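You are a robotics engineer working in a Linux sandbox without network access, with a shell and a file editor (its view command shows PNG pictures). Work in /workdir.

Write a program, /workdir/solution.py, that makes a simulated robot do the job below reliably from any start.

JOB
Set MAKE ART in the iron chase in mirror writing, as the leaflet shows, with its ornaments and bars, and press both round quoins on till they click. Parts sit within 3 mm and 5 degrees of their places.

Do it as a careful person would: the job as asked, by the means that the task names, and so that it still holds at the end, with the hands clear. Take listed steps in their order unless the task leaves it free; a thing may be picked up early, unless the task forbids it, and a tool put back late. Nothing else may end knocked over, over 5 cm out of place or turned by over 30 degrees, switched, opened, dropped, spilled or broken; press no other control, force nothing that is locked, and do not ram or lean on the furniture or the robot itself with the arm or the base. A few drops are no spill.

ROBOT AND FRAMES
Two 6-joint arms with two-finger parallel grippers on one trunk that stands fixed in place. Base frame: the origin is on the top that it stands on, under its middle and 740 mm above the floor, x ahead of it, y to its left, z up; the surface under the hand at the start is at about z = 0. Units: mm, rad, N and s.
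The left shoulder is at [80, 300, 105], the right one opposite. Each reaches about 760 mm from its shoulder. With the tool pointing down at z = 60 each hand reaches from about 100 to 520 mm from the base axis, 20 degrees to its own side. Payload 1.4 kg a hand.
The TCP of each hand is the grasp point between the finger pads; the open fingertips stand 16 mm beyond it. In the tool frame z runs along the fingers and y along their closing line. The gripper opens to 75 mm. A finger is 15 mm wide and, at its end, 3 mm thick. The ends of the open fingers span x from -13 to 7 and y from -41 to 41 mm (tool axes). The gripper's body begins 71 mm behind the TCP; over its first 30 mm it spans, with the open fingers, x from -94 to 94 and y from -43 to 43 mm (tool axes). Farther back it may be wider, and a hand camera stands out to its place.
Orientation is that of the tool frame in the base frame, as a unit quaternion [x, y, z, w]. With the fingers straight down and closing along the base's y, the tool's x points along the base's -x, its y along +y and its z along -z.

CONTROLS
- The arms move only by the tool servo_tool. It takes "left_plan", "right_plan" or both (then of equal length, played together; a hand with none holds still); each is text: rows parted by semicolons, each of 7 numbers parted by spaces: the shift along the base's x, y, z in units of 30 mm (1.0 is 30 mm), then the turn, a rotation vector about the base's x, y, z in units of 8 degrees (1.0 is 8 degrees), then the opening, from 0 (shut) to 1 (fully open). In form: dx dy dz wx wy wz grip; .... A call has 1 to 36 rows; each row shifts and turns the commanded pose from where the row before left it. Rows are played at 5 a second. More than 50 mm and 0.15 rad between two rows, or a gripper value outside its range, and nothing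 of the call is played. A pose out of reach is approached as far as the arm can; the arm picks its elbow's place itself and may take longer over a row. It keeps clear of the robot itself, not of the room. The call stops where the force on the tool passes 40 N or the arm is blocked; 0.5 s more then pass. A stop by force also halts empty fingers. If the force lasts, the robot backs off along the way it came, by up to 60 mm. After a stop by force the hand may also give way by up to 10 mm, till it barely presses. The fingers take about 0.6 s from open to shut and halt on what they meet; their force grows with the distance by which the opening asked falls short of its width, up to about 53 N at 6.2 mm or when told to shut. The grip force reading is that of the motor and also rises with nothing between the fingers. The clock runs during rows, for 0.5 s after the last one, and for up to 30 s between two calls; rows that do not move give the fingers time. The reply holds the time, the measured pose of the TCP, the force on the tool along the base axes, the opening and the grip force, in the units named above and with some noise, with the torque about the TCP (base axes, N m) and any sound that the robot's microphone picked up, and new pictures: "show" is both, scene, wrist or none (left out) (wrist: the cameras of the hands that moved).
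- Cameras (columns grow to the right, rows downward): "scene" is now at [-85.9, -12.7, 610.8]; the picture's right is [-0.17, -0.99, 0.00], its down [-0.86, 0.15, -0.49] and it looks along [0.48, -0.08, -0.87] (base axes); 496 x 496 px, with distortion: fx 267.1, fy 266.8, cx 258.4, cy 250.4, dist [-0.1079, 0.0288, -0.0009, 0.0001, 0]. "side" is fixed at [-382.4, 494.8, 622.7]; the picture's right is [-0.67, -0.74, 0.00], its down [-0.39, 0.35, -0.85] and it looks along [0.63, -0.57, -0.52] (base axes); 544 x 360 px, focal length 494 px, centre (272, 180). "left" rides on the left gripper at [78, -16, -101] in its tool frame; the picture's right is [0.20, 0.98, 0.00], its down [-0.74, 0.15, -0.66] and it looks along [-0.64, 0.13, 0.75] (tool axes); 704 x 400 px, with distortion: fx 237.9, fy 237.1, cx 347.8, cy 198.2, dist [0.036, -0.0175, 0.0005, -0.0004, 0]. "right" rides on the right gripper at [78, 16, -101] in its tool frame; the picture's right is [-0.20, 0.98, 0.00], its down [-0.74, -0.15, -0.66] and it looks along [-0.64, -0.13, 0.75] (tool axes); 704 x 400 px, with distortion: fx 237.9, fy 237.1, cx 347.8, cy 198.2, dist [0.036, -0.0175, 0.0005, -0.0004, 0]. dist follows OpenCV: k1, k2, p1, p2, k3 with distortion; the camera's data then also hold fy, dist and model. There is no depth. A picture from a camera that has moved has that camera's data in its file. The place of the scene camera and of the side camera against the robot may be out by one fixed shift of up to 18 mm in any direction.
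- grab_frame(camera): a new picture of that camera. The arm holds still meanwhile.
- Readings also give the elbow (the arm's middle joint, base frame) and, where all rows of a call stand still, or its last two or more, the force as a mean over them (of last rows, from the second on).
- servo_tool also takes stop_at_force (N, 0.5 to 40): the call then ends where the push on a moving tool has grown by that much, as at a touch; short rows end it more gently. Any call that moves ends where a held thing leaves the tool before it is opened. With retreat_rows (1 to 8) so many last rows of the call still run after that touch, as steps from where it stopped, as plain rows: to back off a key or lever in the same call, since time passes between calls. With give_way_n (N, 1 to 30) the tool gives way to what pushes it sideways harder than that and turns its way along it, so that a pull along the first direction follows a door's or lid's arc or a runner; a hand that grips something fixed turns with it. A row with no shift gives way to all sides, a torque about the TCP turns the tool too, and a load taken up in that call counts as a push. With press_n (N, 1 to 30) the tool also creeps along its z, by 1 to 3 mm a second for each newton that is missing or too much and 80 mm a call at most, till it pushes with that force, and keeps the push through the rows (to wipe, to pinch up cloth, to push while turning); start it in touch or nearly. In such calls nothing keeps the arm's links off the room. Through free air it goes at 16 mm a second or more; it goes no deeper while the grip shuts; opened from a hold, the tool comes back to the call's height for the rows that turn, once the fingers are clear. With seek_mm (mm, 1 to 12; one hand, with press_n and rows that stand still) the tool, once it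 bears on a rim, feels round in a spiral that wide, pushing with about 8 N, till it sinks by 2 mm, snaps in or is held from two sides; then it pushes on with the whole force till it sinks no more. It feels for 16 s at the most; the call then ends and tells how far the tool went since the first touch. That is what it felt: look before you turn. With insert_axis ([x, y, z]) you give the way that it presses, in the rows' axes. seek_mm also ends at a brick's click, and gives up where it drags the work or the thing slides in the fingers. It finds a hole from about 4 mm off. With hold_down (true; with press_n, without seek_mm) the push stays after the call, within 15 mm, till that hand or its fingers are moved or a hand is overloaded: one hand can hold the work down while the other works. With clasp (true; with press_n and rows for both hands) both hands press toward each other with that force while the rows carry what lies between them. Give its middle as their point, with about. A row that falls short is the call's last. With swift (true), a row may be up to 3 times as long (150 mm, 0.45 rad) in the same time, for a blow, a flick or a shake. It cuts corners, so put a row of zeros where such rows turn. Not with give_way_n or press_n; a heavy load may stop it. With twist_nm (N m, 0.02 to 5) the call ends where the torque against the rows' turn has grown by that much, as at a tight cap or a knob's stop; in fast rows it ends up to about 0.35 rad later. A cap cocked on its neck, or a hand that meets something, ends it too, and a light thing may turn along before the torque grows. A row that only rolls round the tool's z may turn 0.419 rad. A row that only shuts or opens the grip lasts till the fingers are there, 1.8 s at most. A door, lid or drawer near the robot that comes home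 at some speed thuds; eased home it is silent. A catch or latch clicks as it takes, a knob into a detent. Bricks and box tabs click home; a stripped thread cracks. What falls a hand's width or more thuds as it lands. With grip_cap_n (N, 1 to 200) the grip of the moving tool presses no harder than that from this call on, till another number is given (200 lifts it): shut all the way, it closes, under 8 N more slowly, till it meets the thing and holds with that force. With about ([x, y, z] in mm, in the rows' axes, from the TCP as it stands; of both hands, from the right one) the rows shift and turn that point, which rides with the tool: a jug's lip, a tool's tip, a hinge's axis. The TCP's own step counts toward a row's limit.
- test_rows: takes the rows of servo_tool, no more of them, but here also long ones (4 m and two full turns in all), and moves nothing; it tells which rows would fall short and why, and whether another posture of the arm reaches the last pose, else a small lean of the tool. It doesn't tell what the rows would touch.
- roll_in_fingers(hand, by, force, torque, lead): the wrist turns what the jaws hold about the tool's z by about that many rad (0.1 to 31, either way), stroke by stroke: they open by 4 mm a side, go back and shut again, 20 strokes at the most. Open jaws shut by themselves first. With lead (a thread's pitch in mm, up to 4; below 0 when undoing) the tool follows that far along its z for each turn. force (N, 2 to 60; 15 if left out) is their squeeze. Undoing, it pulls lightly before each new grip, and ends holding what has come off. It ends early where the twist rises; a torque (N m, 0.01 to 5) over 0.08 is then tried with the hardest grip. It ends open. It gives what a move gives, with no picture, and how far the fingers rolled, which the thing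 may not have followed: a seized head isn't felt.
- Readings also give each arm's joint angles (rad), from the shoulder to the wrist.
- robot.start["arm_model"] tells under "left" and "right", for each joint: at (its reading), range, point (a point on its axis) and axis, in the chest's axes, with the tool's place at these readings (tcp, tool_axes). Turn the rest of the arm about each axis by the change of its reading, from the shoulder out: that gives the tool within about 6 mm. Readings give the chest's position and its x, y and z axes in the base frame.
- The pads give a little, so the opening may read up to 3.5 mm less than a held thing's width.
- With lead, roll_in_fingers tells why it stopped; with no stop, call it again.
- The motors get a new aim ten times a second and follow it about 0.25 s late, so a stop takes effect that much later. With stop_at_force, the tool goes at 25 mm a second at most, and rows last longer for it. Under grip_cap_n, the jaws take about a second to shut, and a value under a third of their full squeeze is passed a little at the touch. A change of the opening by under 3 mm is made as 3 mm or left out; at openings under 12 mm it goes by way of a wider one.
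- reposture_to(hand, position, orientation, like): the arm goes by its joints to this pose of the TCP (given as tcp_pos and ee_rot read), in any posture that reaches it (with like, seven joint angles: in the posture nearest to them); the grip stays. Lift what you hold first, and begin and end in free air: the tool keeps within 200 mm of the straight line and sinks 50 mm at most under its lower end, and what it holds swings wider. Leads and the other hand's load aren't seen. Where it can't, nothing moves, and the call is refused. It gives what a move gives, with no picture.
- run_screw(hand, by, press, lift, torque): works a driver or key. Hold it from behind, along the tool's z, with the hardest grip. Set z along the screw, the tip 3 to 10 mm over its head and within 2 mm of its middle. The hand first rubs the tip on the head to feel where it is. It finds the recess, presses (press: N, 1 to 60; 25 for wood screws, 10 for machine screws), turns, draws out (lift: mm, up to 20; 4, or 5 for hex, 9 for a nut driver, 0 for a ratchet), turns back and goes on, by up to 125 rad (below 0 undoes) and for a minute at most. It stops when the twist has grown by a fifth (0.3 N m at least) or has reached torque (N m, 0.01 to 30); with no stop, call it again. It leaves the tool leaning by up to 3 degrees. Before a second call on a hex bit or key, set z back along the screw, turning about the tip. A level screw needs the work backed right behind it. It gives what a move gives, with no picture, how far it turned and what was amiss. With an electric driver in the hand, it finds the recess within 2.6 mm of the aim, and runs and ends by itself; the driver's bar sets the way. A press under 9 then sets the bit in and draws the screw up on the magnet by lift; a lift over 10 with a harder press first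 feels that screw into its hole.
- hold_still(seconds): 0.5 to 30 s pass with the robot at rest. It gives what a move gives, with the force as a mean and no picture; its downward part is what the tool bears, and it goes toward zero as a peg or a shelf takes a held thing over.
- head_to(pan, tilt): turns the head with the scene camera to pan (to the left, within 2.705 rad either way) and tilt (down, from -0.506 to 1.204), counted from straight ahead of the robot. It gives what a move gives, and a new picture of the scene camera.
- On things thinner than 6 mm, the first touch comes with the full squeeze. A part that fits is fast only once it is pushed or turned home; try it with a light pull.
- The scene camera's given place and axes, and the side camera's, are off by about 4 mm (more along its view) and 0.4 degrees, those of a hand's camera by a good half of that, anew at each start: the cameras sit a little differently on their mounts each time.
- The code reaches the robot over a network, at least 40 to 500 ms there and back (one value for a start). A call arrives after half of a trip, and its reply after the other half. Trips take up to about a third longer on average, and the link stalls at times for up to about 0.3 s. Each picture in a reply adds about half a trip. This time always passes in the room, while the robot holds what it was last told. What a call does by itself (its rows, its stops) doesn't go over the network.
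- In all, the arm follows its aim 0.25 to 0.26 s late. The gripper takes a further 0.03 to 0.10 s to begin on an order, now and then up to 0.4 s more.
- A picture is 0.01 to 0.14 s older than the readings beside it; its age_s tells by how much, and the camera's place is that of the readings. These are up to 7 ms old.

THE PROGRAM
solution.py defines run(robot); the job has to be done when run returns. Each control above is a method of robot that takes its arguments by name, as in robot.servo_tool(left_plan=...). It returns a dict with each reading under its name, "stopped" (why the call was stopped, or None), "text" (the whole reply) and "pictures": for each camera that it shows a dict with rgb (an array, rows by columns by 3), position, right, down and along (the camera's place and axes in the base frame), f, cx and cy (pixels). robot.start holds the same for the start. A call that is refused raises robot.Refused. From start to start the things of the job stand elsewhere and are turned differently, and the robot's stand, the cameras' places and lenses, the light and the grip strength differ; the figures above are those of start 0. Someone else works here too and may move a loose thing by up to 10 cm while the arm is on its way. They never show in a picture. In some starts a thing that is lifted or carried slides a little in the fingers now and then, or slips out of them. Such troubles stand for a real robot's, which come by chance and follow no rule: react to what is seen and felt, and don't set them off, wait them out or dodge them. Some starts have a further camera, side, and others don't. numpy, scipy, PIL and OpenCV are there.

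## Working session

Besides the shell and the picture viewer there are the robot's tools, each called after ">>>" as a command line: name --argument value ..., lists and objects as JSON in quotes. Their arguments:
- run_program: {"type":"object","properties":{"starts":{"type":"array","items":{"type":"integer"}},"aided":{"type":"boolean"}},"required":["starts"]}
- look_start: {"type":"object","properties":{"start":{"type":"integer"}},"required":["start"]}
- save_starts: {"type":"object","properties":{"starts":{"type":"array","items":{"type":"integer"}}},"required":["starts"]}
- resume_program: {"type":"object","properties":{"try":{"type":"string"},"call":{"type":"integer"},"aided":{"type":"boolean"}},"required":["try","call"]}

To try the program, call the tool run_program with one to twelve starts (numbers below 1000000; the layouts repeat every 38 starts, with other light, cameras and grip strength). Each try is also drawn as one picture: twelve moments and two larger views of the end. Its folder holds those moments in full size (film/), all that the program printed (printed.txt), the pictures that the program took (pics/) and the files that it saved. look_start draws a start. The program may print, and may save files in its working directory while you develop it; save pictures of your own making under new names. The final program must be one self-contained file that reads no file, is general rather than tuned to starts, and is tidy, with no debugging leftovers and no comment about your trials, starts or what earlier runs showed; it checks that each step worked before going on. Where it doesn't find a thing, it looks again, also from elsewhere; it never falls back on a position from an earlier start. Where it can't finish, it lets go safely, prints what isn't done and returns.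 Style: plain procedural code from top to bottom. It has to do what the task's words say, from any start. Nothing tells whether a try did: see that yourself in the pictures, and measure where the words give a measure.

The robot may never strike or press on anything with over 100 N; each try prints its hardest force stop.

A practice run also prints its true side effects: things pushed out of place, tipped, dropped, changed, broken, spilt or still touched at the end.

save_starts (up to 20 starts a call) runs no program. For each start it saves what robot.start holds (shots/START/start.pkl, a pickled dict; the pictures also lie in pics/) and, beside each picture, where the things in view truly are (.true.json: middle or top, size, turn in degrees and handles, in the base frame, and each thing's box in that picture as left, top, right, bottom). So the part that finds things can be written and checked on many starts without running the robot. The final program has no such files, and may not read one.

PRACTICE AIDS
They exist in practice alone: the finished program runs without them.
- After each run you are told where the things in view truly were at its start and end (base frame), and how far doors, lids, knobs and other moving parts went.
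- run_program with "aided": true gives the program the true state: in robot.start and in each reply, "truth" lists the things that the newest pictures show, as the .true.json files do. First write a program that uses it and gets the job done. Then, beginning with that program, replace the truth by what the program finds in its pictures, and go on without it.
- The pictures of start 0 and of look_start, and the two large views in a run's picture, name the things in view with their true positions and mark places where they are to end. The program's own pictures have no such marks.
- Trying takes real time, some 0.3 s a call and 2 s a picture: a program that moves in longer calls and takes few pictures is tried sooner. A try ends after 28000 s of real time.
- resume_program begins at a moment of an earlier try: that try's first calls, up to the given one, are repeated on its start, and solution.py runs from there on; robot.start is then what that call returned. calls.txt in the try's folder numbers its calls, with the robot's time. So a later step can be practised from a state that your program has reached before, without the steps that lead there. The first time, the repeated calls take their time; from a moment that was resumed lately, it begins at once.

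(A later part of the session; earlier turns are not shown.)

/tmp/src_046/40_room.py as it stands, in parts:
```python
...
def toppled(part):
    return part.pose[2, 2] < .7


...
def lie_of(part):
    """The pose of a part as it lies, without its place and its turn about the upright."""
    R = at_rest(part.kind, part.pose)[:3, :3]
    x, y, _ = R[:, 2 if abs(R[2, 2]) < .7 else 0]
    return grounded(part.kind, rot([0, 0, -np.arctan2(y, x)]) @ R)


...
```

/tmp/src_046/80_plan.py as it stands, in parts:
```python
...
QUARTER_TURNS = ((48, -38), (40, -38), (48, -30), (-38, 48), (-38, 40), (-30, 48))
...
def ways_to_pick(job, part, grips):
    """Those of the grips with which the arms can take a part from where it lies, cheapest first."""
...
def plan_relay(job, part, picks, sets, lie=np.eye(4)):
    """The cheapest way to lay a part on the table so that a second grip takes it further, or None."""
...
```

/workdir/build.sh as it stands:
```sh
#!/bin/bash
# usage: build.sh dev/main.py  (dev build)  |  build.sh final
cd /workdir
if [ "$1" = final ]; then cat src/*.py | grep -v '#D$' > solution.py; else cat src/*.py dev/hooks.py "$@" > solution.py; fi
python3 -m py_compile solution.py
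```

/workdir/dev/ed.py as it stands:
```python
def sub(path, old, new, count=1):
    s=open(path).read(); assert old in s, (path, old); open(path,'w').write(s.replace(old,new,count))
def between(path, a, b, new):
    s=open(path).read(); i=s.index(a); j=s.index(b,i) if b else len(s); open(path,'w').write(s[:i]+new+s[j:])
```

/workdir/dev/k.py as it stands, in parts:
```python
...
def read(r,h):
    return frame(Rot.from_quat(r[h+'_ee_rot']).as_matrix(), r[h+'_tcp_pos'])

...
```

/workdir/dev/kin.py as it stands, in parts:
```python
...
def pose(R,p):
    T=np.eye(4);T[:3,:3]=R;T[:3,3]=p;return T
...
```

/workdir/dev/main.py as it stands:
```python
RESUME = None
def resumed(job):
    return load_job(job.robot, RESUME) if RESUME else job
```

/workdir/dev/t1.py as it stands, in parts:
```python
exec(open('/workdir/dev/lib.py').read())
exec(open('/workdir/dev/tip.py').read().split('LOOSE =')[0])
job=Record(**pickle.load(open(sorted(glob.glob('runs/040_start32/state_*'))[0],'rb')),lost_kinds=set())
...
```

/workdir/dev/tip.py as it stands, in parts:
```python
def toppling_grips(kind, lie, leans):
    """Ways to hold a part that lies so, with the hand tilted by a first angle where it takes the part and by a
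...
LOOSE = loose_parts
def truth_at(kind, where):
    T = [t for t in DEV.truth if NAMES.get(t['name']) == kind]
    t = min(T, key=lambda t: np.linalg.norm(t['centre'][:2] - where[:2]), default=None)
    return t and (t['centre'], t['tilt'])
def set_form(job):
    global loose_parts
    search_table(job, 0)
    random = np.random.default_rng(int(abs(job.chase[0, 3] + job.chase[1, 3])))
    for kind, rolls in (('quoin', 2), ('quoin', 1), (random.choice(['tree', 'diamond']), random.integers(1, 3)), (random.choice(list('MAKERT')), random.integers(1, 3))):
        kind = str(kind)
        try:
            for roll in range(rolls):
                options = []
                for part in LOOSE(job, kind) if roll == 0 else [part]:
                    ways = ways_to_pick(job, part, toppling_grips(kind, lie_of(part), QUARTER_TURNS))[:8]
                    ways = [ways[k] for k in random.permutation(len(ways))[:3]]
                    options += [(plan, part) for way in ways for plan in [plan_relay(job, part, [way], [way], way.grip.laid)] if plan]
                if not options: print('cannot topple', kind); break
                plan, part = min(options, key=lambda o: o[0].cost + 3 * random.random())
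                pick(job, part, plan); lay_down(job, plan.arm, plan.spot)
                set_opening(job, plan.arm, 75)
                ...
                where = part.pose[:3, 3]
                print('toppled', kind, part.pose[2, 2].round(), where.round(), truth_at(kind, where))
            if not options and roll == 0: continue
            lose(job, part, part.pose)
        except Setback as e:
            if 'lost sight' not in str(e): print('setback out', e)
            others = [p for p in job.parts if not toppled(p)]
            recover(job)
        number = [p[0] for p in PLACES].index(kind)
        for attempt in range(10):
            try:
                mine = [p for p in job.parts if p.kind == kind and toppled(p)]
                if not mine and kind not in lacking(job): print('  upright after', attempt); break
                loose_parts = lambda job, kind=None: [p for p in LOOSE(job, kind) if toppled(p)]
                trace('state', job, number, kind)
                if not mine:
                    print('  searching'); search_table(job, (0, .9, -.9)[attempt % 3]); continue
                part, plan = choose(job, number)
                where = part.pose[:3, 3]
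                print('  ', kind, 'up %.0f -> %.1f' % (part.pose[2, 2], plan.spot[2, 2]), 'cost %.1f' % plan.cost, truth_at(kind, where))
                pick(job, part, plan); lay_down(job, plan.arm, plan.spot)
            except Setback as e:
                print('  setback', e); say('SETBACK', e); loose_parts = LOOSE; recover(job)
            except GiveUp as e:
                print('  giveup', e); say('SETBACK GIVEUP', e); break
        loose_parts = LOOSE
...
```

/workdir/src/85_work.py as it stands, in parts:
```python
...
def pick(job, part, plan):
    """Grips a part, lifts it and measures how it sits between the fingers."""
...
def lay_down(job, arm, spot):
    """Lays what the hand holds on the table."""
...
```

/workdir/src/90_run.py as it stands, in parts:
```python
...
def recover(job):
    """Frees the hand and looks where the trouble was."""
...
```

```bash
cd /workdir && cat > /tmp/e.py <<'EOF'
exec(open('dev/ed.py').read())
between('dev/tip.py',"        try:\n            for roll","        number = [p[0]",'''        where = None
        for roll in range(rolls):
            options = []
            for part in [p for p in LOOSE(job, kind) if roll == 0 or toppled(p)]:
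                ways = ways_to_pick(job, part, toppling_grips(kind, lie_of(part), QUARTER_TURNS))[:8]
                ways = [ways[k] for k in random.permutation(len(ways))[:3]]
                options += [(plan, part) for way in ways for plan in [plan_relay(job, part, [way], [way], way.grip.laid)] if plan]
            if not options: print('cannot topple', kind); break
            plan, part = min(options, key=lambda o: o[0].cost + 3 * random.random())
            try:
                pick(job, part, plan); lay_down(job, plan.arm, plan.spot)
            except Setback as e:
                calm(job)
                print('toppling', kind, e, truth_at(kind, part.pose[:3, 3]))
''')
sub('dev/tip.py',"loose_parts = LOOSE; recover(job)","loose_parts = LOOSE; calm(job)")
sub('dev/tip.py',"def set_form(job):","""def calm(job):
    for _ in range(4):
        try: return recover(job)
        except Setback as e: print('  in recover:', e)
def set_form(job):""")
EOF
python3 /tmp/e.py; rm -rf /tmp/src_047 && cp -r src /tmp/src_047 && ./build.sh dev/main.py dev/tip.py
```

```text
(no output)
```

>>> run_program --starts '[11,22,9,27,33]' --aided true

```text
start 11: the program ran to its end; ended at 849 s after 519 calls; force stops 0; side effects: none; picture: runs/047_start11/film.png
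truly, at the start (base frame, mm): iron chase middle [320.0, 36.0, 8.0], turned -135.0 degrees; letter m block middle [348.0, 232.0, 12.0], turned 28.0 degrees; letter a block middle [485.0, 282.0, 12.0], turned 43.0 degrees; letter k block middle [519.0, 227.0, 12.0], turned -11.0 degrees; letter e block middle [553.0, 164.0, 12.0], turned 64.0 degrees; diamond ornament block middle [401.0, 183.0, 12.0], turned 2.0 degrees; letter a block middle [501.0, 377.0, 12.0], turned 65.0 degrees; letter r block middle [258.0, 203.0, 12.0], turned -121.0 degrees; letter t block middle [669.0, 292.0, 12.0], turned 103.0 degrees; tree ornament block middle [615.0, 122.0, 12.0], turned 56.0 degrees; long spacing bar middle [57.0, -75.0, 7.0], turned -112.0 degrees; long spacing bar middle [141.0, -150.0, 7.0], turned -110.0 degrees; side bar middle [221.0, -318.0, 7.0], turned -28.0 degrees; round quoin middle [223.0, -241.0, 10.0], turned 120.0 degrees; round quoin middle [351.0, -104.0, 10.0], turned 33.0 degrees; leaflet middle [525.0, -140.0, 133.0], turned -129.0 degrees
truly, at the end (base frame, mm): iron chase middle [227.0, 15.0, 8.0], turned -135.0 degrees; letter m block middle [348.0, 232.0, 12.0], turned 28.0 degrees; letter a block middle [485.0, 282.0, 12.0], turned 43.0 degrees; letter k block middle [519.0, 227.0, 12.0], turned -11.0 degrees; letter e block middle [553.0, 164.0, 12.0], turned 64.0 degrees; diamond ornament block middle [379.0, 142.0, 12.0], turned 120.0 degrees; letter a block middle [501.0, 377.0, 12.0], turned 65.0 degrees; letter r block middle [258.0, 203.0, 12.0], turned -121.0 degrees; letter t block middle [408.0, 299.0, 12.0], turned 152.0 degrees; tree ornament block middle [615.0, 122.0, 12.0], turned 56.0 degrees; long spacing bar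 middle [57.0, -75.0, 7.0], turned -112.0 degrees; long spacing bar middle [141.0, -150.0, 7.0], turned -110.0 degrees; side bar middle [221.0, -318.0, 7.0], turned -28.0 degrees; round quoin middle [268.0, -219.0, 10.0], turned -56.0 degrees; round quoin middle [293.0, -125.0, 10.0], turned 100.0 degrees; leaflet middle [525.0, -140.0, 133.0], turned -129.0 degrees
toppling quoin the quoin was turned over and has to be read anew ([384.0, -32.0, 13.0], 84)
toppling quoin the quoin was turned over and has to be read anew ([269.0, -221.0, 11.0], 174)
   quoin up -1 -> -0.1 cost 8.1 ([269.0, -221.0, 11.0], 174)
  setback the quoin was turned over and has to be read anew
   quoin up 0 -> 0.0 cost 8.7 ([266.0, -216.0, 13.0], 84)
  setback the fingers did not close on the quoin
   quoin up 0 -> 0.0 cost 8.7 ([263.0, -219.0, 13.0], 84)
   quoin up 0 -> 1.0 cost 7.3 ([258.0, -157.0, 13.0], 84)
  setback the quoin was turned over and has to be read anew
  upright after 4
toppling quoin the quoin was turned over and has to be read anew ([211.0, -398.0, 13.0], 90)
   quoin up 0 -> 1.0 cost 10.5 ([211.0, -398.0, 13.0], 90)
  setback the quoin was turned over and has to be read anew
  upright after 1
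toppling diamond the diamond was turned over and has to be read anew ([381.0, 90.0, 21.0], 90)
toppling diamond the diamond was turned over and has to be read anew ([381.0, 111.0, 13.0], 175)
  searching
   diamond up -1 -> -0.1 cost 7.2 ([381.0, 111.0, 13.0], 175)
  setback the diamond was turned over and has to be read anew
   diamond up -0 -> 1.0 cost 10.4 ([383.0, 86.0, 10.0], 90)
  setback the diamond was turned over and has to be read anew
  upright after 3
toppling T the T was turned over and has to be read anew ([405.0, 301.0, 21.0], 90)
toppling T the T lies the other way round ([405.0, 301.0, 21.0], 90)
   T up 0 -> 1.0 cost 10.8 ([405.0, 301.0, 21.0], 90)
  setback the T was turned over and has to be read anew
  upright after 1
The form is set and both quoins have clicked.
tilted: []

start 22: the program ran to its end; ended at 719 s after 389 calls; force stops 0; side effects: none; picture: runs/047_start22/film.png
truly, at the start (base frame, mm): iron chase middle [310.0, -39.0, 8.0], turned -100.0 degrees; letter m block middle [382.0, 131.0, 12.0], turned 169.0 degrees; letter a block middle [141.0, 129.0, 12.0], turned 44.0 degrees; letter k block middle [448.0, -11.0, 12.0], turned -5.0 degrees; letter e block middle [124.0, 14.0, 12.0], turned 116.0 degrees; diamond ornament block middle [349.0, 250.0, 12.0], turned -101.0 degrees; letter a block middle [600.0, 177.0, 12.0], turned 147.0 degrees; letter r block middle [306.0, 397.0, 12.0], turned -128.0 degrees; letter t block middle [453.0, 71.0, 12.0], turned -97.0 degrees; tree ornament block middle [471.0, 368.0, 12.0], turned -160.0 degrees; long spacing bar middle [204.0, -186.0, 7.0], turned 1.0 degrees; long spacing bar middle [375.0, -227.0, 7.0], turned -180.0 degrees; side bar middle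 [332.0, -371.0, 7.0], turned 154.0 degrees; round quoin middle [490.0, -72.0, 10.0], turned -19.0 degrees; round quoin middle [501.0, -165.0, 10.0], turned 3.0 degrees; ink tin middle [699.0, 320.0, 28.0], turned 0.0 degrees
truly, at the end (base frame, mm): iron chase middle [310.0, -39.0, 8.0], turned -100.0 degrees; letter m block middle [382.0, 131.0, 12.0], turned 169.0 degrees; letter a block middle [141.0, 129.0, 12.0], turned 44.0 degrees; letter k block middle [448.0, -11.0, 12.0], turned -5.0 degrees; letter e block middle [235.0, 145.0, 12.0], turned -151.0 degrees; diamond ornament block middle [349.0, 250.0, 12.0], turned -101.0 degrees; letter a block middle [600.0, 177.0, 12.0], turned 147.0 degrees; letter r block middle [306.0, 397.0, 12.0], turned -128.0 degrees; letter t block middle [453.0, 71.0, 12.0], turned -97.0 degrees; tree ornament block middle [445.0, 315.0, 12.0], turned 179.0 degrees; long spacing bar middle [204.0, -186.0, 7.0], turned 1.0 degrees; long spacing bar middle [375.0, -227.0, 7.0], turned -180.0 degrees; side bar middle [332.0, -371.0, 7.0], turned 154.0 degrees; round quoin middle [490.0, -72.0, 10.0], turned -19.0 degrees; round quoin middle [273.0, 197.0, 10.0], turned -120.0 degrees
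toppling quoin the quoin was turned over and has to be read anew ([260.0, -281.0, 13.0], 90)
toppling quoin the quoin was turned over and has to be read anew ([261.0, -282.0, 12.0], 168)
   quoin up -1 -> -0.1 cost 8.2 ([261.0, -282.0, 12.0], 168)
  setback the quoin was turned over and has to be read anew
   quoin up 0 -> 0.0 cost 8.7 ([257.0, -281.0, 13.0], 90)
   quoin up 0 -> 1.0 cost 8.4 ([227.0, -254.0, 13.0], 90)
  setback the quoin was turned over and has to be read anew
  upright after 3
toppling quoin lost sight of the quoin ([273.0, 197.0, 10.0], 0)
  searching
  upright after 1
toppling tree the tree was turned over and has to be read anew ([442.0, 343.0, 10.0], 90)
toppling tree the tree lies the other way round ([442.0, 343.0, 10.0], 90)
   tree up -0 -> 1.0 cost 10.7 ([442.0, 343.0, 10.0], 90)
  setback the tree was turned over and has to be read anew
  upright after 1
toppling E the E was turned over and has to be read anew ([202.0, 198.0, 14.0], 90)
toppling E the E lies the other way round ([202.0, 198.0, 14.0], 90)
   E up -0 -> 1.0 cost 10.5 ([202.0, 198.0, 14.0], 90)
  setback the E was turned over and has to be read anew
  upright after 1
The form is set and both quoins have clicked.
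tilted: []

start 9: the program ran to its end; ended at 883 s after 442 calls; force stops 0; side effects: none; picture: runs/047_start9/film.png
truly, at the start (base frame, mm): iron chase middle [349.0, -40.0, 8.0], turned -90.0 degrees; letter m block middle [194.0, 56.0, 12.0], turned -72.0 degrees; letter a block middle [361.0, 284.0, 12.0], turned -24.0 degrees; letter k block middle [475.0, 172.0, 12.0], turned 21.0 degrees; letter e block middle [543.0, 282.0, 12.0], turned 10.0 degrees; diamond ornament block middle [322.0, 377.0, 12.0], turned 79.0 degrees; letter a block middle [310.0, 150.0, 12.0], turned -32.0 degrees; letter r block middle [271.0, 249.0, 12.0], turned -128.0 degrees; letter t block middle [184.0, 379.0, 12.0], turned -76.0 degrees; tree ornament block middle [204.0, -39.0, 12.0], turned 27.0 degrees; long spacing bar middle [374.0, -302.0, 7.0], turned 61.0 degrees; long spacing bar middle [289.0, -300.0, 7.0], turned -88.0 degrees; side bar middle [249.0, -247.0, 7.0], turned -82.0 degrees; round quoin middle [474.0, -49.0, 10.0], turned -132.0 degrees; round quoin middle [462.0, -201.0, 10.0], turned -101.0 degrees; ink tin middle [699.0, 320.0, 28.0], turned 0.0 degrees
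truly, at the end (base frame, mm): iron chase middle [349.0, -40.0, 8.0], turned -90.0 degrees; letter m block middle [194.0, 56.0, 12.0], turned -72.0 degrees; letter a block middle [361.0, 284.0, 12.0], turned -24.0 degrees; letter k block middle [150.0, -102.0, 12.0], turned 121.0 degrees; letter e block middle [543.0, 282.0, 12.0], turned 10.0 degrees; diamond ornament block middle [322.0, 377.0, 12.0], turned 79.0 degrees; letter a block middle [310.0, 150.0, 12.0], turned -32.0 degrees; letter r block middle [271.0, 249.0, 12.0], turned -128.0 degrees; letter t block middle [184.0, 379.0, 12.0], turned -76.0 degrees; tree ornament block middle [211.0, -64.0, 12.0], turned -179.0 degrees; long spacing bar middle [374.0, -302.0, 7.0], turned 61.0 degrees; long spacing bar middle [289.0, -300.0, 7.0], turned -88.0 degrees; side bar middle [249.0, -247.0, 7.0], turned -82.0 degrees; round quoin middle [474.0, -49.0, 10.0], turned -132.0 degrees; round quoin middle [452.0, -304.0, 10.0], turned 128.0 degrees
toppling quoin the quoin was turned over and has to be read anew ([454.0, -221.0, 13.0], 84)
toppling quoin the quoin was turned over and has to be read anew ([449.0, -218.0, 10.0], 180)
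   quoin up -1 -> -0.1 cost 8.1 ([449.0, -218.0, 10.0], 180)
  setback the quoin was turned over and has to be read anew
   quoin up -0 -> 1.0 cost 7.1 ([453.0, -218.0, 13.0], 90)
  setback the quoin lies the other way round
   quoin up 0 -> 0.0 cost 8.7 ([453.0, -218.0, 13.0], 90)
   quoin up 0 -> 1.0 cost 7.4 ([449.0, -217.0, 13.0], 90)
  setback the quoin was turned over and has to be read anew
  upright after 4
toppling quoin the quoin was turned over and has to be read anew ([456.0, -307.0, 13.0], 84)
   quoin up 0 -> 0.0 cost 8.9 ([456.0, -307.0, 13.0], 84)
   quoin up 0 -> 1.0 cost 7.2 ([450.0, -303.0, 13.0], 84)
  setback the quoin lies the other way round
   quoin up 0 -> 0.0 cost 8.9 ([450.0, -303.0, 13.0], 84)
   quoin up 0 -> 1.0 cost 7.3 ([450.0, -303.0, 13.0], 84)
  setback the quoin was turned over and has to be read anew
  upright after 4
toppling tree the tree was turned over and has to be read anew ([212.0, -66.0, 10.0], 90)
toppling tree the tree lies the other way round ([212.0, -66.0, 10.0], 90)
   tree up -0 -> 1.0 cost 7.8 ([212.0, -66.0, 10.0], 90)
  setback the tree was turned over and has to be read anew
  upright after 1
toppling K the K was turned over and has to be read anew ([446.0, 176.0, 17.0], 90)
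   K up 0 -> 0.0 cost 9.2 ([446.0, 176.0, 17.0], 90)
   K up 0 -> 1.0 cost 7.6 ([388.0, 115.0, 17.0], 90)
  setback the K lies the other way round
   K up 0 -> 0.0 cost 9.2 ([388.0, 115.0, 17.0], 90)
   K up -0 -> 1.0 cost 8.7 ([387.0, 145.0, 17.0], 90)
  setback the K was turned over and has to be read anew
  upright after 4
The form is set and both quoins have clicked.
tilted: []

start 27: the program ran to its end; ended at 980 s after 525 calls; force stops 0; side effects: none; picture: runs/047_start27/film.png
truly, at the start (base frame, mm): iron chase middle [267.0, -120.0, 8.0], turned -3.0 degrees; letter m block middle [386.0, 74.0, 12.0], turned -106.0 degrees; letter a block middle [475.0, -55.0, 12.0], turned 44.0 degrees; letter k block middle [370.0, 204.0, 12.0], turned 147.0 degrees; letter e block middle [464.0, 253.0, 12.0], turned -163.0 degrees; diamond ornament block middle [101.0, 68.0, 12.0], turned 20.0 degrees; letter a block middle [303.0, 125.0, 12.0], turned -58.0 degrees; letter r block middle [117.0, -50.0, 12.0], turned -134.0 degrees; letter t block middle [507.0, 176.0, 12.0], turned -15.0 degrees; tree ornament block middle [180.0, 71.0, 12.0], turned -90.0 degrees; long spacing bar middle [223.0, -419.0, 7.0], turned 104.0 degrees; long spacing bar middle [322.0, -367.0, 7.0], turned -117.0 degrees; side bar middle [403.0, -275.0, 7.0], turned 5.0 degrees; round quoin middle [224.0, -265.0, 10.0], turned -17.0 degrees; round quoin middle [467.0, -419.0, 10.0], turned 154.0 degrees; ink tin middle [684.0, 320.0, 28.0], turned 0.0 degrees
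truly, at the end (base frame, mm): iron chase middle [267.0, -120.0, 8.0], turned -3.0 degrees; letter m block middle [386.0, 74.0, 12.0], turned -106.0 degrees; letter a block middle [472.0, 24.0, 21.0], turned -60.0 degrees; letter k block middle [370.0, 204.0, 12.0], turned 147.0 degrees; letter e block middle [464.0, 253.0, 12.0], turned -163.0 degrees; diamond ornament block middle [144.0, 139.0, 12.0], turned 63.0 degrees; letter a block middle [303.0, 125.0, 12.0], turned -58.0 degrees; letter r block middle [117.0, -50.0, 12.0], turned -134.0 degrees; letter t block middle [507.0, 176.0, 12.0], turned -15.0 degrees; tree ornament block middle [180.0, 71.0, 12.0], turned -90.0 degrees; long spacing bar middle [223.0, -419.0, 7.0], turned 104.0 degrees; long spacing bar middle [322.0, -367.0, 7.0], turned -117.0 degrees; side bar middle [403.0, -275.0, 7.0], turned 5.0 degrees; round quoin middle [224.0, -265.0, 10.0], turned -17.0 degrees; round quoin middle [417.0, -363.0, 10.0], turned -153.0 degrees
toppling quoin the quoin was turned over and has to be read anew ([419.0, -364.0, 13.0], 84)
toppling quoin the quoin was turned over and has to be read anew ([417.0, -334.0, 12.0], 167)
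   quoin up -1 -> -0.1 cost 8.3 ([417.0, -334.0, 12.0], 167)
  setback the quoin was turned over and has to be read anew
   quoin up 0 -> 0.0 cost 8.8 ([415.0, -365.0, 13.0], 84)
   quoin up -0 -> 1.0 cost 7.3 ([387.0, -360.0, 13.0], 90)
  setback the quoin was turned over and has to be read anew
  upright after 3
toppling quoin the quoin was turned over and has to be read anew ([417.0, -364.0, 13.0], 90)
   quoin up -0 -> 1.0 cost 7.3 ([417.0, -364.0, 13.0], 90)
  setback the quoin was turned over and has to be read anew
  upright after 1
toppling diamond the diamond was turned over and has to be read anew ([144.0, 142.0, 10.0], 90)
   diamond up -0 -> -0.0 cost 8.5 ([144.0, 142.0, 10.0], 90)
  setback the diamond lies the other way round
   diamond up -0 -> 1.0 cost 10.5 ([144.0, 142.0, 10.0], 90)
  setback the diamond was turned over and has to be read anew
  upright after 2
toppling A the A was turned over and has to be read anew ([472.0, 24.0, 21.0], 90)
  searching
   A up 0 -> 1.0 cost 8.6 ([303.0, 125.0, 12.0], 0)
  setback lost sight of the A
   A up -1 -> -0.1 cost 10.4 ([303.0, 125.0, 12.0], 0)
  setback the fingers did not close on the A
   A up 0 -> 1.0 cost 11.7 ([303.0, 125.0, 12.0], 0)
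  setback lost sight of the A
  searching
   A up -0 -> -0.0 cost 10.2 ([303.0, 125.0, 12.0], 0)
  setback the fingers did not close on the A
   A up -0 -> -0.0 cost 10.5 ([303.0, 125.0, 12.0], 0)
  setback lost sight of the A
   A up 0 -> 1.0 cost 11.5 ([303.0, 125.0, 12.0], 0)
  setback lost sight of the A
  searching
  searching
The form is set and both quoins have clicked.
tilted: [('letter a block', 90)]

start 33: the program ran to its end; ended at 724 s after 488 calls; force stops 0; side effects: none; picture: runs/047_start33/film.png
truly, at the start (base frame, mm): iron chase middle [349.0, -140.0, 8.0], turned -90.0 degrees; letter m block middle [257.0, 2.0, 12.0], turned 84.0 degrees; letter a block middle [480.0, 131.0, 12.0], turned -97.0 degrees; letter k block middle [397.0, 245.0, 12.0], turned -37.0 degrees; letter e block middle [222.0, -181.0, 12.0], turned 6.0 degrees; diamond ornament block middle [255.0, 193.0, 12.0], turned 29.0 degrees; letter a block middle [409.0, 65.0, 12.0], turned -70.0 degrees; letter r block middle [485.0, -120.0, 12.0], turned 58.0 degrees; letter t block middle [342.0, 83.0, 12.0], turned 90.0 degrees; tree ornament block middle [264.0, 123.0, 12.0], turned -164.0 degrees; long spacing bar middle [123.0, -78.0, 7.0], turned 22.0 degrees; long spacing bar middle [388.0, -363.0, 7.0], turned 86.0 degrees; side bar middle [284.0, -463.0, 7.0], turned 41.0 degrees; round quoin middle [236.0, -253.0, 10.0], turned 91.0 degrees; round quoin middle [206.0, -360.0, 10.0], turned -146.0 degrees; leaflet middle [642.0, -195.0, 133.0], turned -93.0 degrees
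truly, at the end (base frame, mm): iron chase middle [349.0, -140.0, 8.0], turned -90.0 degrees; letter m block middle [133.0, 82.0, 12.0], turned 61.0 degrees; letter a block middle [480.0, 131.0, 12.0], turned -97.0 degrees; letter k block middle [397.0, 245.0, 12.0], turned -37.0 degrees; letter e block middle [222.0, -181.0, 12.0], turned 6.0 degrees; diamond ornament block middle [255.0, 193.0, 12.0], turned 29.0 degrees; letter a block middle [409.0, 65.0, 12.0], turned -70.0 degrees; letter r block middle [485.0, -120.0, 12.0], turned 58.0 degrees; letter t block middle [342.0, 83.0, 12.0], turned 90.0 degrees; tree ornament block middle [252.0, 75.0, 12.0], turned -177.0 degrees; long spacing bar middle [123.0, -78.0, 7.0], turned 22.0 degrees; long spacing bar middle [388.0, -363.0, 7.0], turned 86.0 degrees; side bar middle [284.0, -463.0, 7.0], turned 41.0 degrees; round quoin middle [236.0, -253.0, 10.0], turned 91.0 degrees; round quoin middle [291.0, -296.0, 10.0], turned 92.0 degrees
toppling quoin the quoin was turned over and has to be read anew ([289.0, -297.0, 13.0], 84)
toppling quoin the fingers did not close on the quoin ([288.0, -299.0, 13.0], 84)
   quoin up -0 -> 1.0 cost 8.8 ([288.0, -299.0, 13.0], 84)
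  setback lost sight of the quoin
   quoin up -0 -> -0.0 cost 8.5 ([288.0, -299.0, 13.0], 84)
  setback the fingers did not close on the quoin
   quoin up -0 -> -0.0 cost 8.7 ([290.0, -295.0, 13.0], 84)
  setback the fingers did not close on the quoin
   quoin up -0 -> 1.0 cost 7.0 ([295.0, -296.0, 13.0], 84)
  setback the quoin was turned over and has to be read anew
  upright after 4
toppling quoin the quoin was turned over and has to be read anew ([288.0, -297.0, 13.0], 90)
   quoin up -0 -> 1.0 cost 7.0 ([288.0, -297.0, 13.0], 90)
  setback the quoin was turned over and has to be read anew
  upright after 1
toppling tree the tree was turned over and has to be read anew ([246.0, 106.0, 10.0], 90)
   tree up 0 -> 1.0 cost 7.4 ([246.0, 106.0, 10.0], 90)
  setback the tree was turned over and has to be read anew
  upright after 1
toppling M the M was turned over and has to be read anew ([167.0, 84.0, 20.0], 90)
   M up 0 -> 0.0 cost 9.6 ([167.0, 84.0, 20.0], 90)
   M up 0 -> 1.0 cost 8.4 ([193.0, 47.0, 20.0], 90)
  setback the M lies the other way round
   M up -0 -> 1.0 cost 8.5 ([193.0, 47.0, 20.0], 90)
  setback lost sight of the M
   M up -0 -> 1.0 cost 8.6 ([230.0, 11.0, 20.0], 90)
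  setback the M was turned over and has to be read anew
  upright after 4
The form is set and both quoins have clicked.
tilted: []
```

```bash
cd /workdir && awk '/fit A | lie A|wood|look #|STATE|SETBACK/' runs/047_start27/trace.txt | sed -n '/SETBACK the diamond was turned/,$p' | tail -n +1 | grep -v "share 0.0 " | cut -c1-60,120-220 | awk '/lie A/ && $NF==0 {next} {print}' | tail -130
```

```text
[325 574s]  fit A share 0.9 140 d [-3.77 -6.96 -3.68 -0.5   62.44  -3.78] 44.18
[327 577s]  look #61 left
[327 577s]  fit A share 0.9 167 d [ 0.32  0.43 -3.44 -1.08  61.91  -3.54] 43.93
[333 587s]  look #62 left
[333 587s]  fit A share 0.9 108 d [ 0.22  0.2   0.65  1.75  60.86  41.46] 44.08
[335 594s]  look #63 left
[335 594s]  fit A share 0.96 110 d [-0.13  0.34  0.01  6.44  26.75  46.66] -60.53
[335 594s]  fit A share 0.92 168 d [-2.62 -1.5  -0.64  1.19 122.18  -1.81] -58.67
[342 611s]  look #64 left
[342 611s] STATE 1 A
[346 618s]  look #65 scene
[347 620s]  look #66 scene
[348 622s]  look #67 scene
[352 629s]  look #68 left
[355 639s]  look #69 left
[357 644s]  look #70 left
[357 644s]  fit A share 0.53 72 d [ 1.35 -1.24 -1.51  0.12 -86.86  24.35] -149.25
[357 644s]  fit A share 0.62 84 d [ -0.42   0.38  -1.73  -6.6.93 584.02  21.01] -55.84
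[357 644s] lie A (1.5707963267948966, 0, 0) 0.83219576 0.62
[357 644s]  fit A share 0.59 79 d [ -1.7   -1.71  -1.96 100.3.84 588.6   18.33] -145.84
[357 644s] lie A (0, 1.5707963267948966, 0) 0.7972605 0.59
[357 644s] STATE 1 A
[361 652s]  look #71 left
[361 652s]  fit A share 0.42 53 d [ 13.85   2.69   5.08  -0.at [120.5  569.7   23.32] -60.64
[361 652s] SETBACK lost sight of the A
[364 658s]  look #72 left
[364 658s]  fit A share 0.58 69 d [-5.78  1.31  3.49 -0.12 -5.12 619.99  19.33] -160.06
[364 658s] wood 1.0
[364 658s] lie A (3.141592653589793, 0, 0) 0.66842103 0.58
[364 658s]  fit A share 0.37 39 d [  -2.7    -2.43    0.6   6.31] at [220.77 636.47  18.2 ] 7.6
[364 658s]  fit A share 0.5 68 d [ 1.53 -1.59 -4.14 -9.1   0.8  599.08  15.08] 87.86
[364 658s] STATE 1 A
[368 667s]  look #73 left
[368 667s]  fit A share 0.64 86 d [ 4.02 -1.35 -6.61  1.61 -9.16 621.25  29.43] 4.34
[373 676s] SETBACK the fingers did not close on the A
[377 686s]  look #74 left
[377 686s]  fit A share 0.5 55 d [ 1.31 -0.12 -0.12  0.04 -0.93 703.01  23.02] -155.56
[377 686s]  fit A share 0.59 80 d [ -3.49   4.04  -1.42  -7.0.34 637.57  24.71] -49.7
[377 686s] lie A (1.5707963267948966, 0, 0) 0.89036804 0.59
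[377 686s]  fit A share 0.57 77 d [-1.56 -1.66 -1.88 34.14 -36.97  18.23] -139.7
[377 686s] lie A (0, 1.5707963267948966, 0) 0.84034234 0.57
[377 686s] STATE 1 A
[381 694s]  look #75 left
[381 694s]  fit A share 0.33 45 d [-2.61  9.63 -1.51 -0.38 19.81 640.54  30.29] -49.09
[381 694s] SETBACK lost sight of the A
[384 700s]  look #76 left
[384 700s] STATE 1 A
[388 706s]  look #77 scene
[389 708s]  look #78 scene
[390 710s]  look #79 scene
[394 717s]  look #80 left
[397 729s]  look #81 left
[399 734s]  look #82 left
[399 734s]  fit A share 0.47 54 d [ -0.34   1.98   1.79  -0.at [208.49 605.55  21.03] -67.83
[399 734s]  fit A share 0.54 56 d [  0.28  -0.17   0.37  -1.at [211.39 608.9   20.45] -55.9
[399 734s]  fit A share 0.58 60 d [ 0.69 -1.2  -0.25  0.7   3.76 597.32  15.93] 34.38
[399 734s] lie A (0, 1.5707963267948966, 0) 0.7145199 0.58
[399 734s] STATE 1 A
[403 740s]  look #83 left
[403 740s]  fit A share 0.64 87 d [  -1.55    2.49   -9.85 -at [184.22 593.81  18.17] 42.51
[405 743s]  look #84 left
[405 743s]  fit A share 0.59 79 d [ -1.05   0.67   2.12 -13.5.33 595.73  17.66] 43.29
[410 752s] SETBACK the fingers did not close on the A
[414 760s]  look #85 left
[414 760s]  fit A share 0.62 84 d [-0.74 -3.67 -0.79 -0.4   71.06  23.58] 136.85
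[414 760s] wood 1.0
[414 760s] lie A (3.141592653589793, 0, 0) 0.63722247 0.62
[414 760s]  fit A share 0.63 85 d [-11.13   2.86  -1.51   1.at [204.75 559.    23.44] 178.29
[414 760s] lie A (1.5707963267948966, 0, 0) 0.7547234 0.63
[414 760s]  fit A share 0.61 83 d [ 0.52 -2.72  0.62 63.28  0.12 580.61  16.08] -91.27
[414 760s] lie A (0, 1.5707963267948966, 0) 0.716838 0.61
[414 760s] STATE 1 A
[417 768s]  look #86 left
[417 768s]  fit A share 0.38 51 d [-0.17  0.12  0.72 -1.04 14.94 559.71  20.7 ] 179.24
[417 768s] SETBACK lost sight of the A
[420 774s]  look #87 left
[420 774s]  fit A share 0.53 71 d [ -1.49  -1.03   1.14   0.9.35 588.3   21.71] 42.29
[420 774s]  fit A share 0.64 86 d [ 1.27 -0.91 -0.24 -5.13 284.95  19.72] -58.27
[420 774s] lie A (1.5707963267948966, 0, 0) 0.7970908 0.64
[420 774s]  fit A share 0.64 86 d [  0.46   0.64  -1.57 -79.0.69 586.32  16.18] -148.27
[420 774s] lie A (0, 1.5707963267948966, 0) 0.81881166 0.64
[420 774s] STATE 1 A
[424 785s]  look #88 left
[424 785s]  fit A share 0.41 45 d [ -0.13  -2.26 -12.1   27.at [109.78 594.61  16.77] -149.82
[424 785s] SETBACK lost sight of the A
[427 793s]  look #89 left
[427 793s]  fit A share 0.52 70 d [  1.47  -2.27  -0.19   0.at [219.76 615.14  23.01] 171.68
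[427 793s]  fit A share 0.44 59 d [  3.44  -2.33   2.02  -0.at [213.21 600.51  18.28] 178.54
[427 793s]  fit A share 0.48 65 d [-0.17 -0.55  0.78 17.18 -7.23 599.29  16.78] 87.88
[427 793s] STATE 1 A
[431 800s]  look #90 scene
[432 802s]  look #91 scene
[433 804s]  look #92 scene
[437 810s]  look #93 left
[440 820s]  look #94 left
[442 825s]  look #95 left
[449 835s]  look #96 right
[451 839s]  look #97 right
[453 846s]  look #98 right
[453 846s]  fit A share 0.98 184 d [-0.82  2.69 -2.2  -1.35 121.64  -2.2 ] -58.13
[456 859s]  look #99 right
[459 869s]  look #100 right
[463 875s]  look #101 right
[463 875s]  fit A share 0.97 183 d [-1.15  2.88 -1.31 -1.5  122.3   -1.31] -58.27
[466 880s]  look #102 right
[466 880s]  fit A share 0.98 186 d [-0.17  1.1  -0.64 -0.4  121.59  -0.64] -58.37
[473 892s]  look #103 left
[477 898s]  look #104 left
[477 898s]  fit A share 0.73 137 d [ 4.09  0.97 -0.76  0.87 81.09 131.5   -1.82] -57.92
[481 904s]  look #105 left
[488 915s]  look #106 right
[490 924s]  look #107 right
[490 924s]  fit A share 0.95 74 d [ 2.84 -0.39  1.91  0.36  20.48  21.29] -42.59
[490 924s] wood 0.38278547
[490 924s]  fit A share 0.4 49 d [ 1.91 -2.01 -6.01 -0.41  1.88 100.71  18.99] -111.53
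[490 924s]  fit A share 0.39 45 d [ -0.14  -0.19   6.75 -49.at [291.32 116.25  17.14] -23.16
[497 937s]  look #108 left
[504 947s]  look #109 right
[504 947s] STATE 1 A
[508 954s]  look #110 scene
[509 956s]  look #111 scene
[510 957s]  look #112 scene
[514 964s]  look #113 right
[521 975s]  look #114 left
[521 975s]  fit A share 0.53 72 d [-0.55  2.39  1.79 -0.17 -05.9   21.07] -139.26
[521 975s]  fit A share 0.61 83 d [ -1.41   1.07  -2.09  -6.5.53 586.47  21.7 ] -55.73
[521 975s] lie A (1.5707963267948966, 0, 0) 0.78574735 0.61
[521 975s]  fit A share 0.62 84 d [  1.08   1.82  -0.95 -94.1.68 591.93  15.55] -145.87
[521 975s] lie A (0, 1.5707963267948966, 0) 0.77759045 0.62
[521 975s] STATE end
```

```bash
cd /workdir && grep -h " lie [MAKERTdt]" runs/04[67]_*/trace.txt | awk '$NF>0 {printf "%s c%.2f s%.2f; ", $4, $(NF-1), $NF}'; echo; grep -B12 "SETBACK the fingers did not close on the quoin" runs/047_start33/trace.txt runs/047_start11/trace.txt | grep -v "TEXT\|settle" | cut -c1-210
```

```text
diamond c0.90 s0.85; diamond c0.94 s0.79; R c0.89 s0.70; R c0.93 s0.88; tree c0.76 s0.81; tree c0.94 s0.88; tree c1.00 s0.79; E c0.76 s0.66; E c0.84 s0.93; E c0.81 s0.62; tree c0.82 s1.00; tree c0.69 s0.59; tree c0.82 s0.97; tree c0.93 s0.93; tree c0.99 s0.66; tree c1.00 s1.00; M c0.93 s0.77; M c0.93 s0.74; tree c0.94 s0.89; tree c1.00 s0.65; tree c1.00 s0.99; A c0.58 s0.74; A c0.99 s0.89; A c1.00 s1.00; tree c0.94 s0.88; tree c1.00 s0.83; tree c1.00 s0.96; T c0.92 s1.00; T c0.90 s0.66; diamond c0.92 s0.60; diamond c1.00 s0.96; diamond c1.00 s0.77; diamond c0.87 s0.82; diamond c0.92 s0.76; diamond c0.94 s0.90; diamond c1.00 s0.79; diamond c1.00 s0.98; T c0.67 s0.64; T c0.97 s0.98; T c0.95 s0.60; tree c0.94 s0.77; tree c1.00 s0.76; E c0.74 s0.59; E c0.94 s0.62; E c0.95 s0.88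; diamond c0.94 s0.92; diamond c0.98 s0.84; diamond c1.00 s0.99; A c0.83 s0.62; A c0.80 s0.59; A c0.67 s0.58; A c0.89 s0.59; A c0.84 s0.57; A c0.71 s0.58; A c0.64 s0.62; A c0.75 s0.63; A c0.72 s0.61; A c0.80 s0.64; A c0.82 s0.64; A c0.79 s0.61; A c0.78 s0.62; tree c0.83 s0.65; tree c0.88 s0.68; M c0.94 s0.81; M c0.94 s0.83; M c0.66 s0.90; M c0.66 s0.90; tree c0.81 s0.68; tree c0.90 s0.83; K c0.97 s0.85; K c0.98 s0.86; 
runs/047_start33/trace.txt-[148 231s]   send right [ 271.89 -300.33   41.27] lag [ -1.  -7.  10. -15.   3.  -5.] F [2.75, -0.75, 1.17] open 45.9 0.0
runs/047_start33/trace.txt-[149 233s]   send right [ 273.33 -301.4    40.84] lag [ -1.  -6.   9. -11.  -8.  -2.] F [3.19, -0.5, 0.93] open 45.9 0.0
runs/047_start33/trace.txt-[150 235s]   send right [ 271.94 -302.17   18.95] lag [-3. 10. -1. -5. -1.  7.] F [-1.2, -0.28, 0.87] open 45.9 0.0
runs/047_start33/trace.txt-[151 236s]   send right [ 273.55 -301.57   18.89] lag [ -1.   8.   1. -14.   3.   3.] F [-0.26, -0.15, 0.33] open 45.9 0.0
runs/047_start33/trace.txt-[152 238s]   send right [ 273.55 -301.91   18.56] lag [ -3.   9.  -1. -12.   5.   5.] F [-0.05, -0.19, 0.9] open 18.6 58.2
runs/047_start33/trace.txt-[153 240s]   send right [ 274.53 -301.99   18.23] lag [-3.  7. -0. -8.  6.  6.] F [-0.09, -0.12, 0.55] open 45.6 0.1
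runs/047_start33/trace.txt:[153 240s] SETBACK the fingers did not close on the quoin
--
runs/047_start33/trace.txt-[166 266s]   send right [ 276.52 -303.55   20.26] lag [ -7.  17.  -1. -24.   6.  15.] F [-1.52, -0.19, 2.75] open 38.4 0.0
runs/047_start33/trace.txt-[167 268s]   send right [ 276.61 -303.82   20.18] lag [ -7.  14.   1. -33.   7.  17.] F [-4.5, 0.79, 2.11] open 38.4 0.0
runs/047_start33/trace.txt-[168 269s]   send right [ 276.92 -303.59   19.79] lag [-10.  12.   1. -37.   5.  13.] F [-3.43, 0.13, 2.33] open 38.4 0.1
runs/047_start33/trace.txt-[169 270s]   send right [ 276.86 -303.39   19.72] lag [ -5.  13.   0. -42.   5.   6.] F [-2.11, 0.53, 2.72] open 38.4 0.1
runs/047_start33/trace.txt-[169 270s] UNSETTLED 3.49 -1.59
runs/047_start33/trace.txt-[170 272s]   send right [ 282.38 -305.56   20.3 ] lag [ -3.  10.   2. -19.   2.   4.] F [-1.06, 0.24, 1.5] open 24.5 58.0
runs/047_start33/trace.txt-[171 273s]   send right [ 283.58 -306.47   20.19] lag [ -6.  10.   2. -13.   5.   7.] F [-0.96, 0.21, 0.97] open 39.4 0.1
runs/047_start33/trace.txt:[171 273s] SETBACK the fingers did not close on the quoin
--
runs/047_start11/trace.txt-[211 317s]   send right [ 244.98 -229.46   18.59] lag [ -4.  12.   3. -11.   6.   2.] F [-1.13, -0.61, 0.94] open 38.9 0.0
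runs/047_start11/trace.txt-[213 318s]   send right [ 246.98 -228.84   16.89] lag [ -1.   4.   2. -14.   6. -11.] F [-0.19, 0.2, 0.13] open 38.9 0.1
runs/047_start11/trace.txt-[215 320s]   send right [ 249.41 -227.38   21.65] lag [ -3.  -8.   5. -13.  11.  -5.] F [0.66, 0.58, -0.89] open 38.9 0.1
runs/047_start11/trace.txt-[216 322s]   send right [ 249.   -226.84   21.61] lag [ -0.  -8.   5. -14.   6.  -6.] F [1.11, 0.87, -0.24] open 28.8 56.4
runs/047_start11/trace.txt-[217 323s]   send right [ 250.06 -226.49   21.91] lag [ -2.  -7.   5. -10.   8.  -6.] F [0.51, 0.63, -0.84] open 38.9 0.1
runs/047_start11/trace.txt:[217 323s] SETBACK the fingers did not close on the quoin
```

```bash
cd /workdir; ls; wc -l src/*; cat build.sh
```

```text
__pycache__
allt.pkl
build.sh
dev
fing.pkl
leaflets.pkl
parts.pkl
parts2.pkl
pics
rect.py
runs
shots
solution.py
src
start0
stats.py
t.sh
v
views.pkl
views2.pkl
    79 src/10_head.py
   124 src/20_geom.py
   238 src/30_edges.py
   145 src/40_room.py
   314 src/50_move.py
   232 src/60_look.py
   328 src/70_find.py
   245 src/80_plan.py
   204 src/85_work.py
    92 src/87_quoin.py
   174 src/90_run.py
  2175 total
#!/bin/bash
# usage: build.sh dev/main.py  (dev build)  |  build.sh final
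cd /workdir
if [ "$1" = final ]; then cat src/*.py | grep -v '#D$' > solution.py; else cat src/*.py dev/hooks.py "$@" > solution.py; fi
python3 -m py_compile solution.py
```

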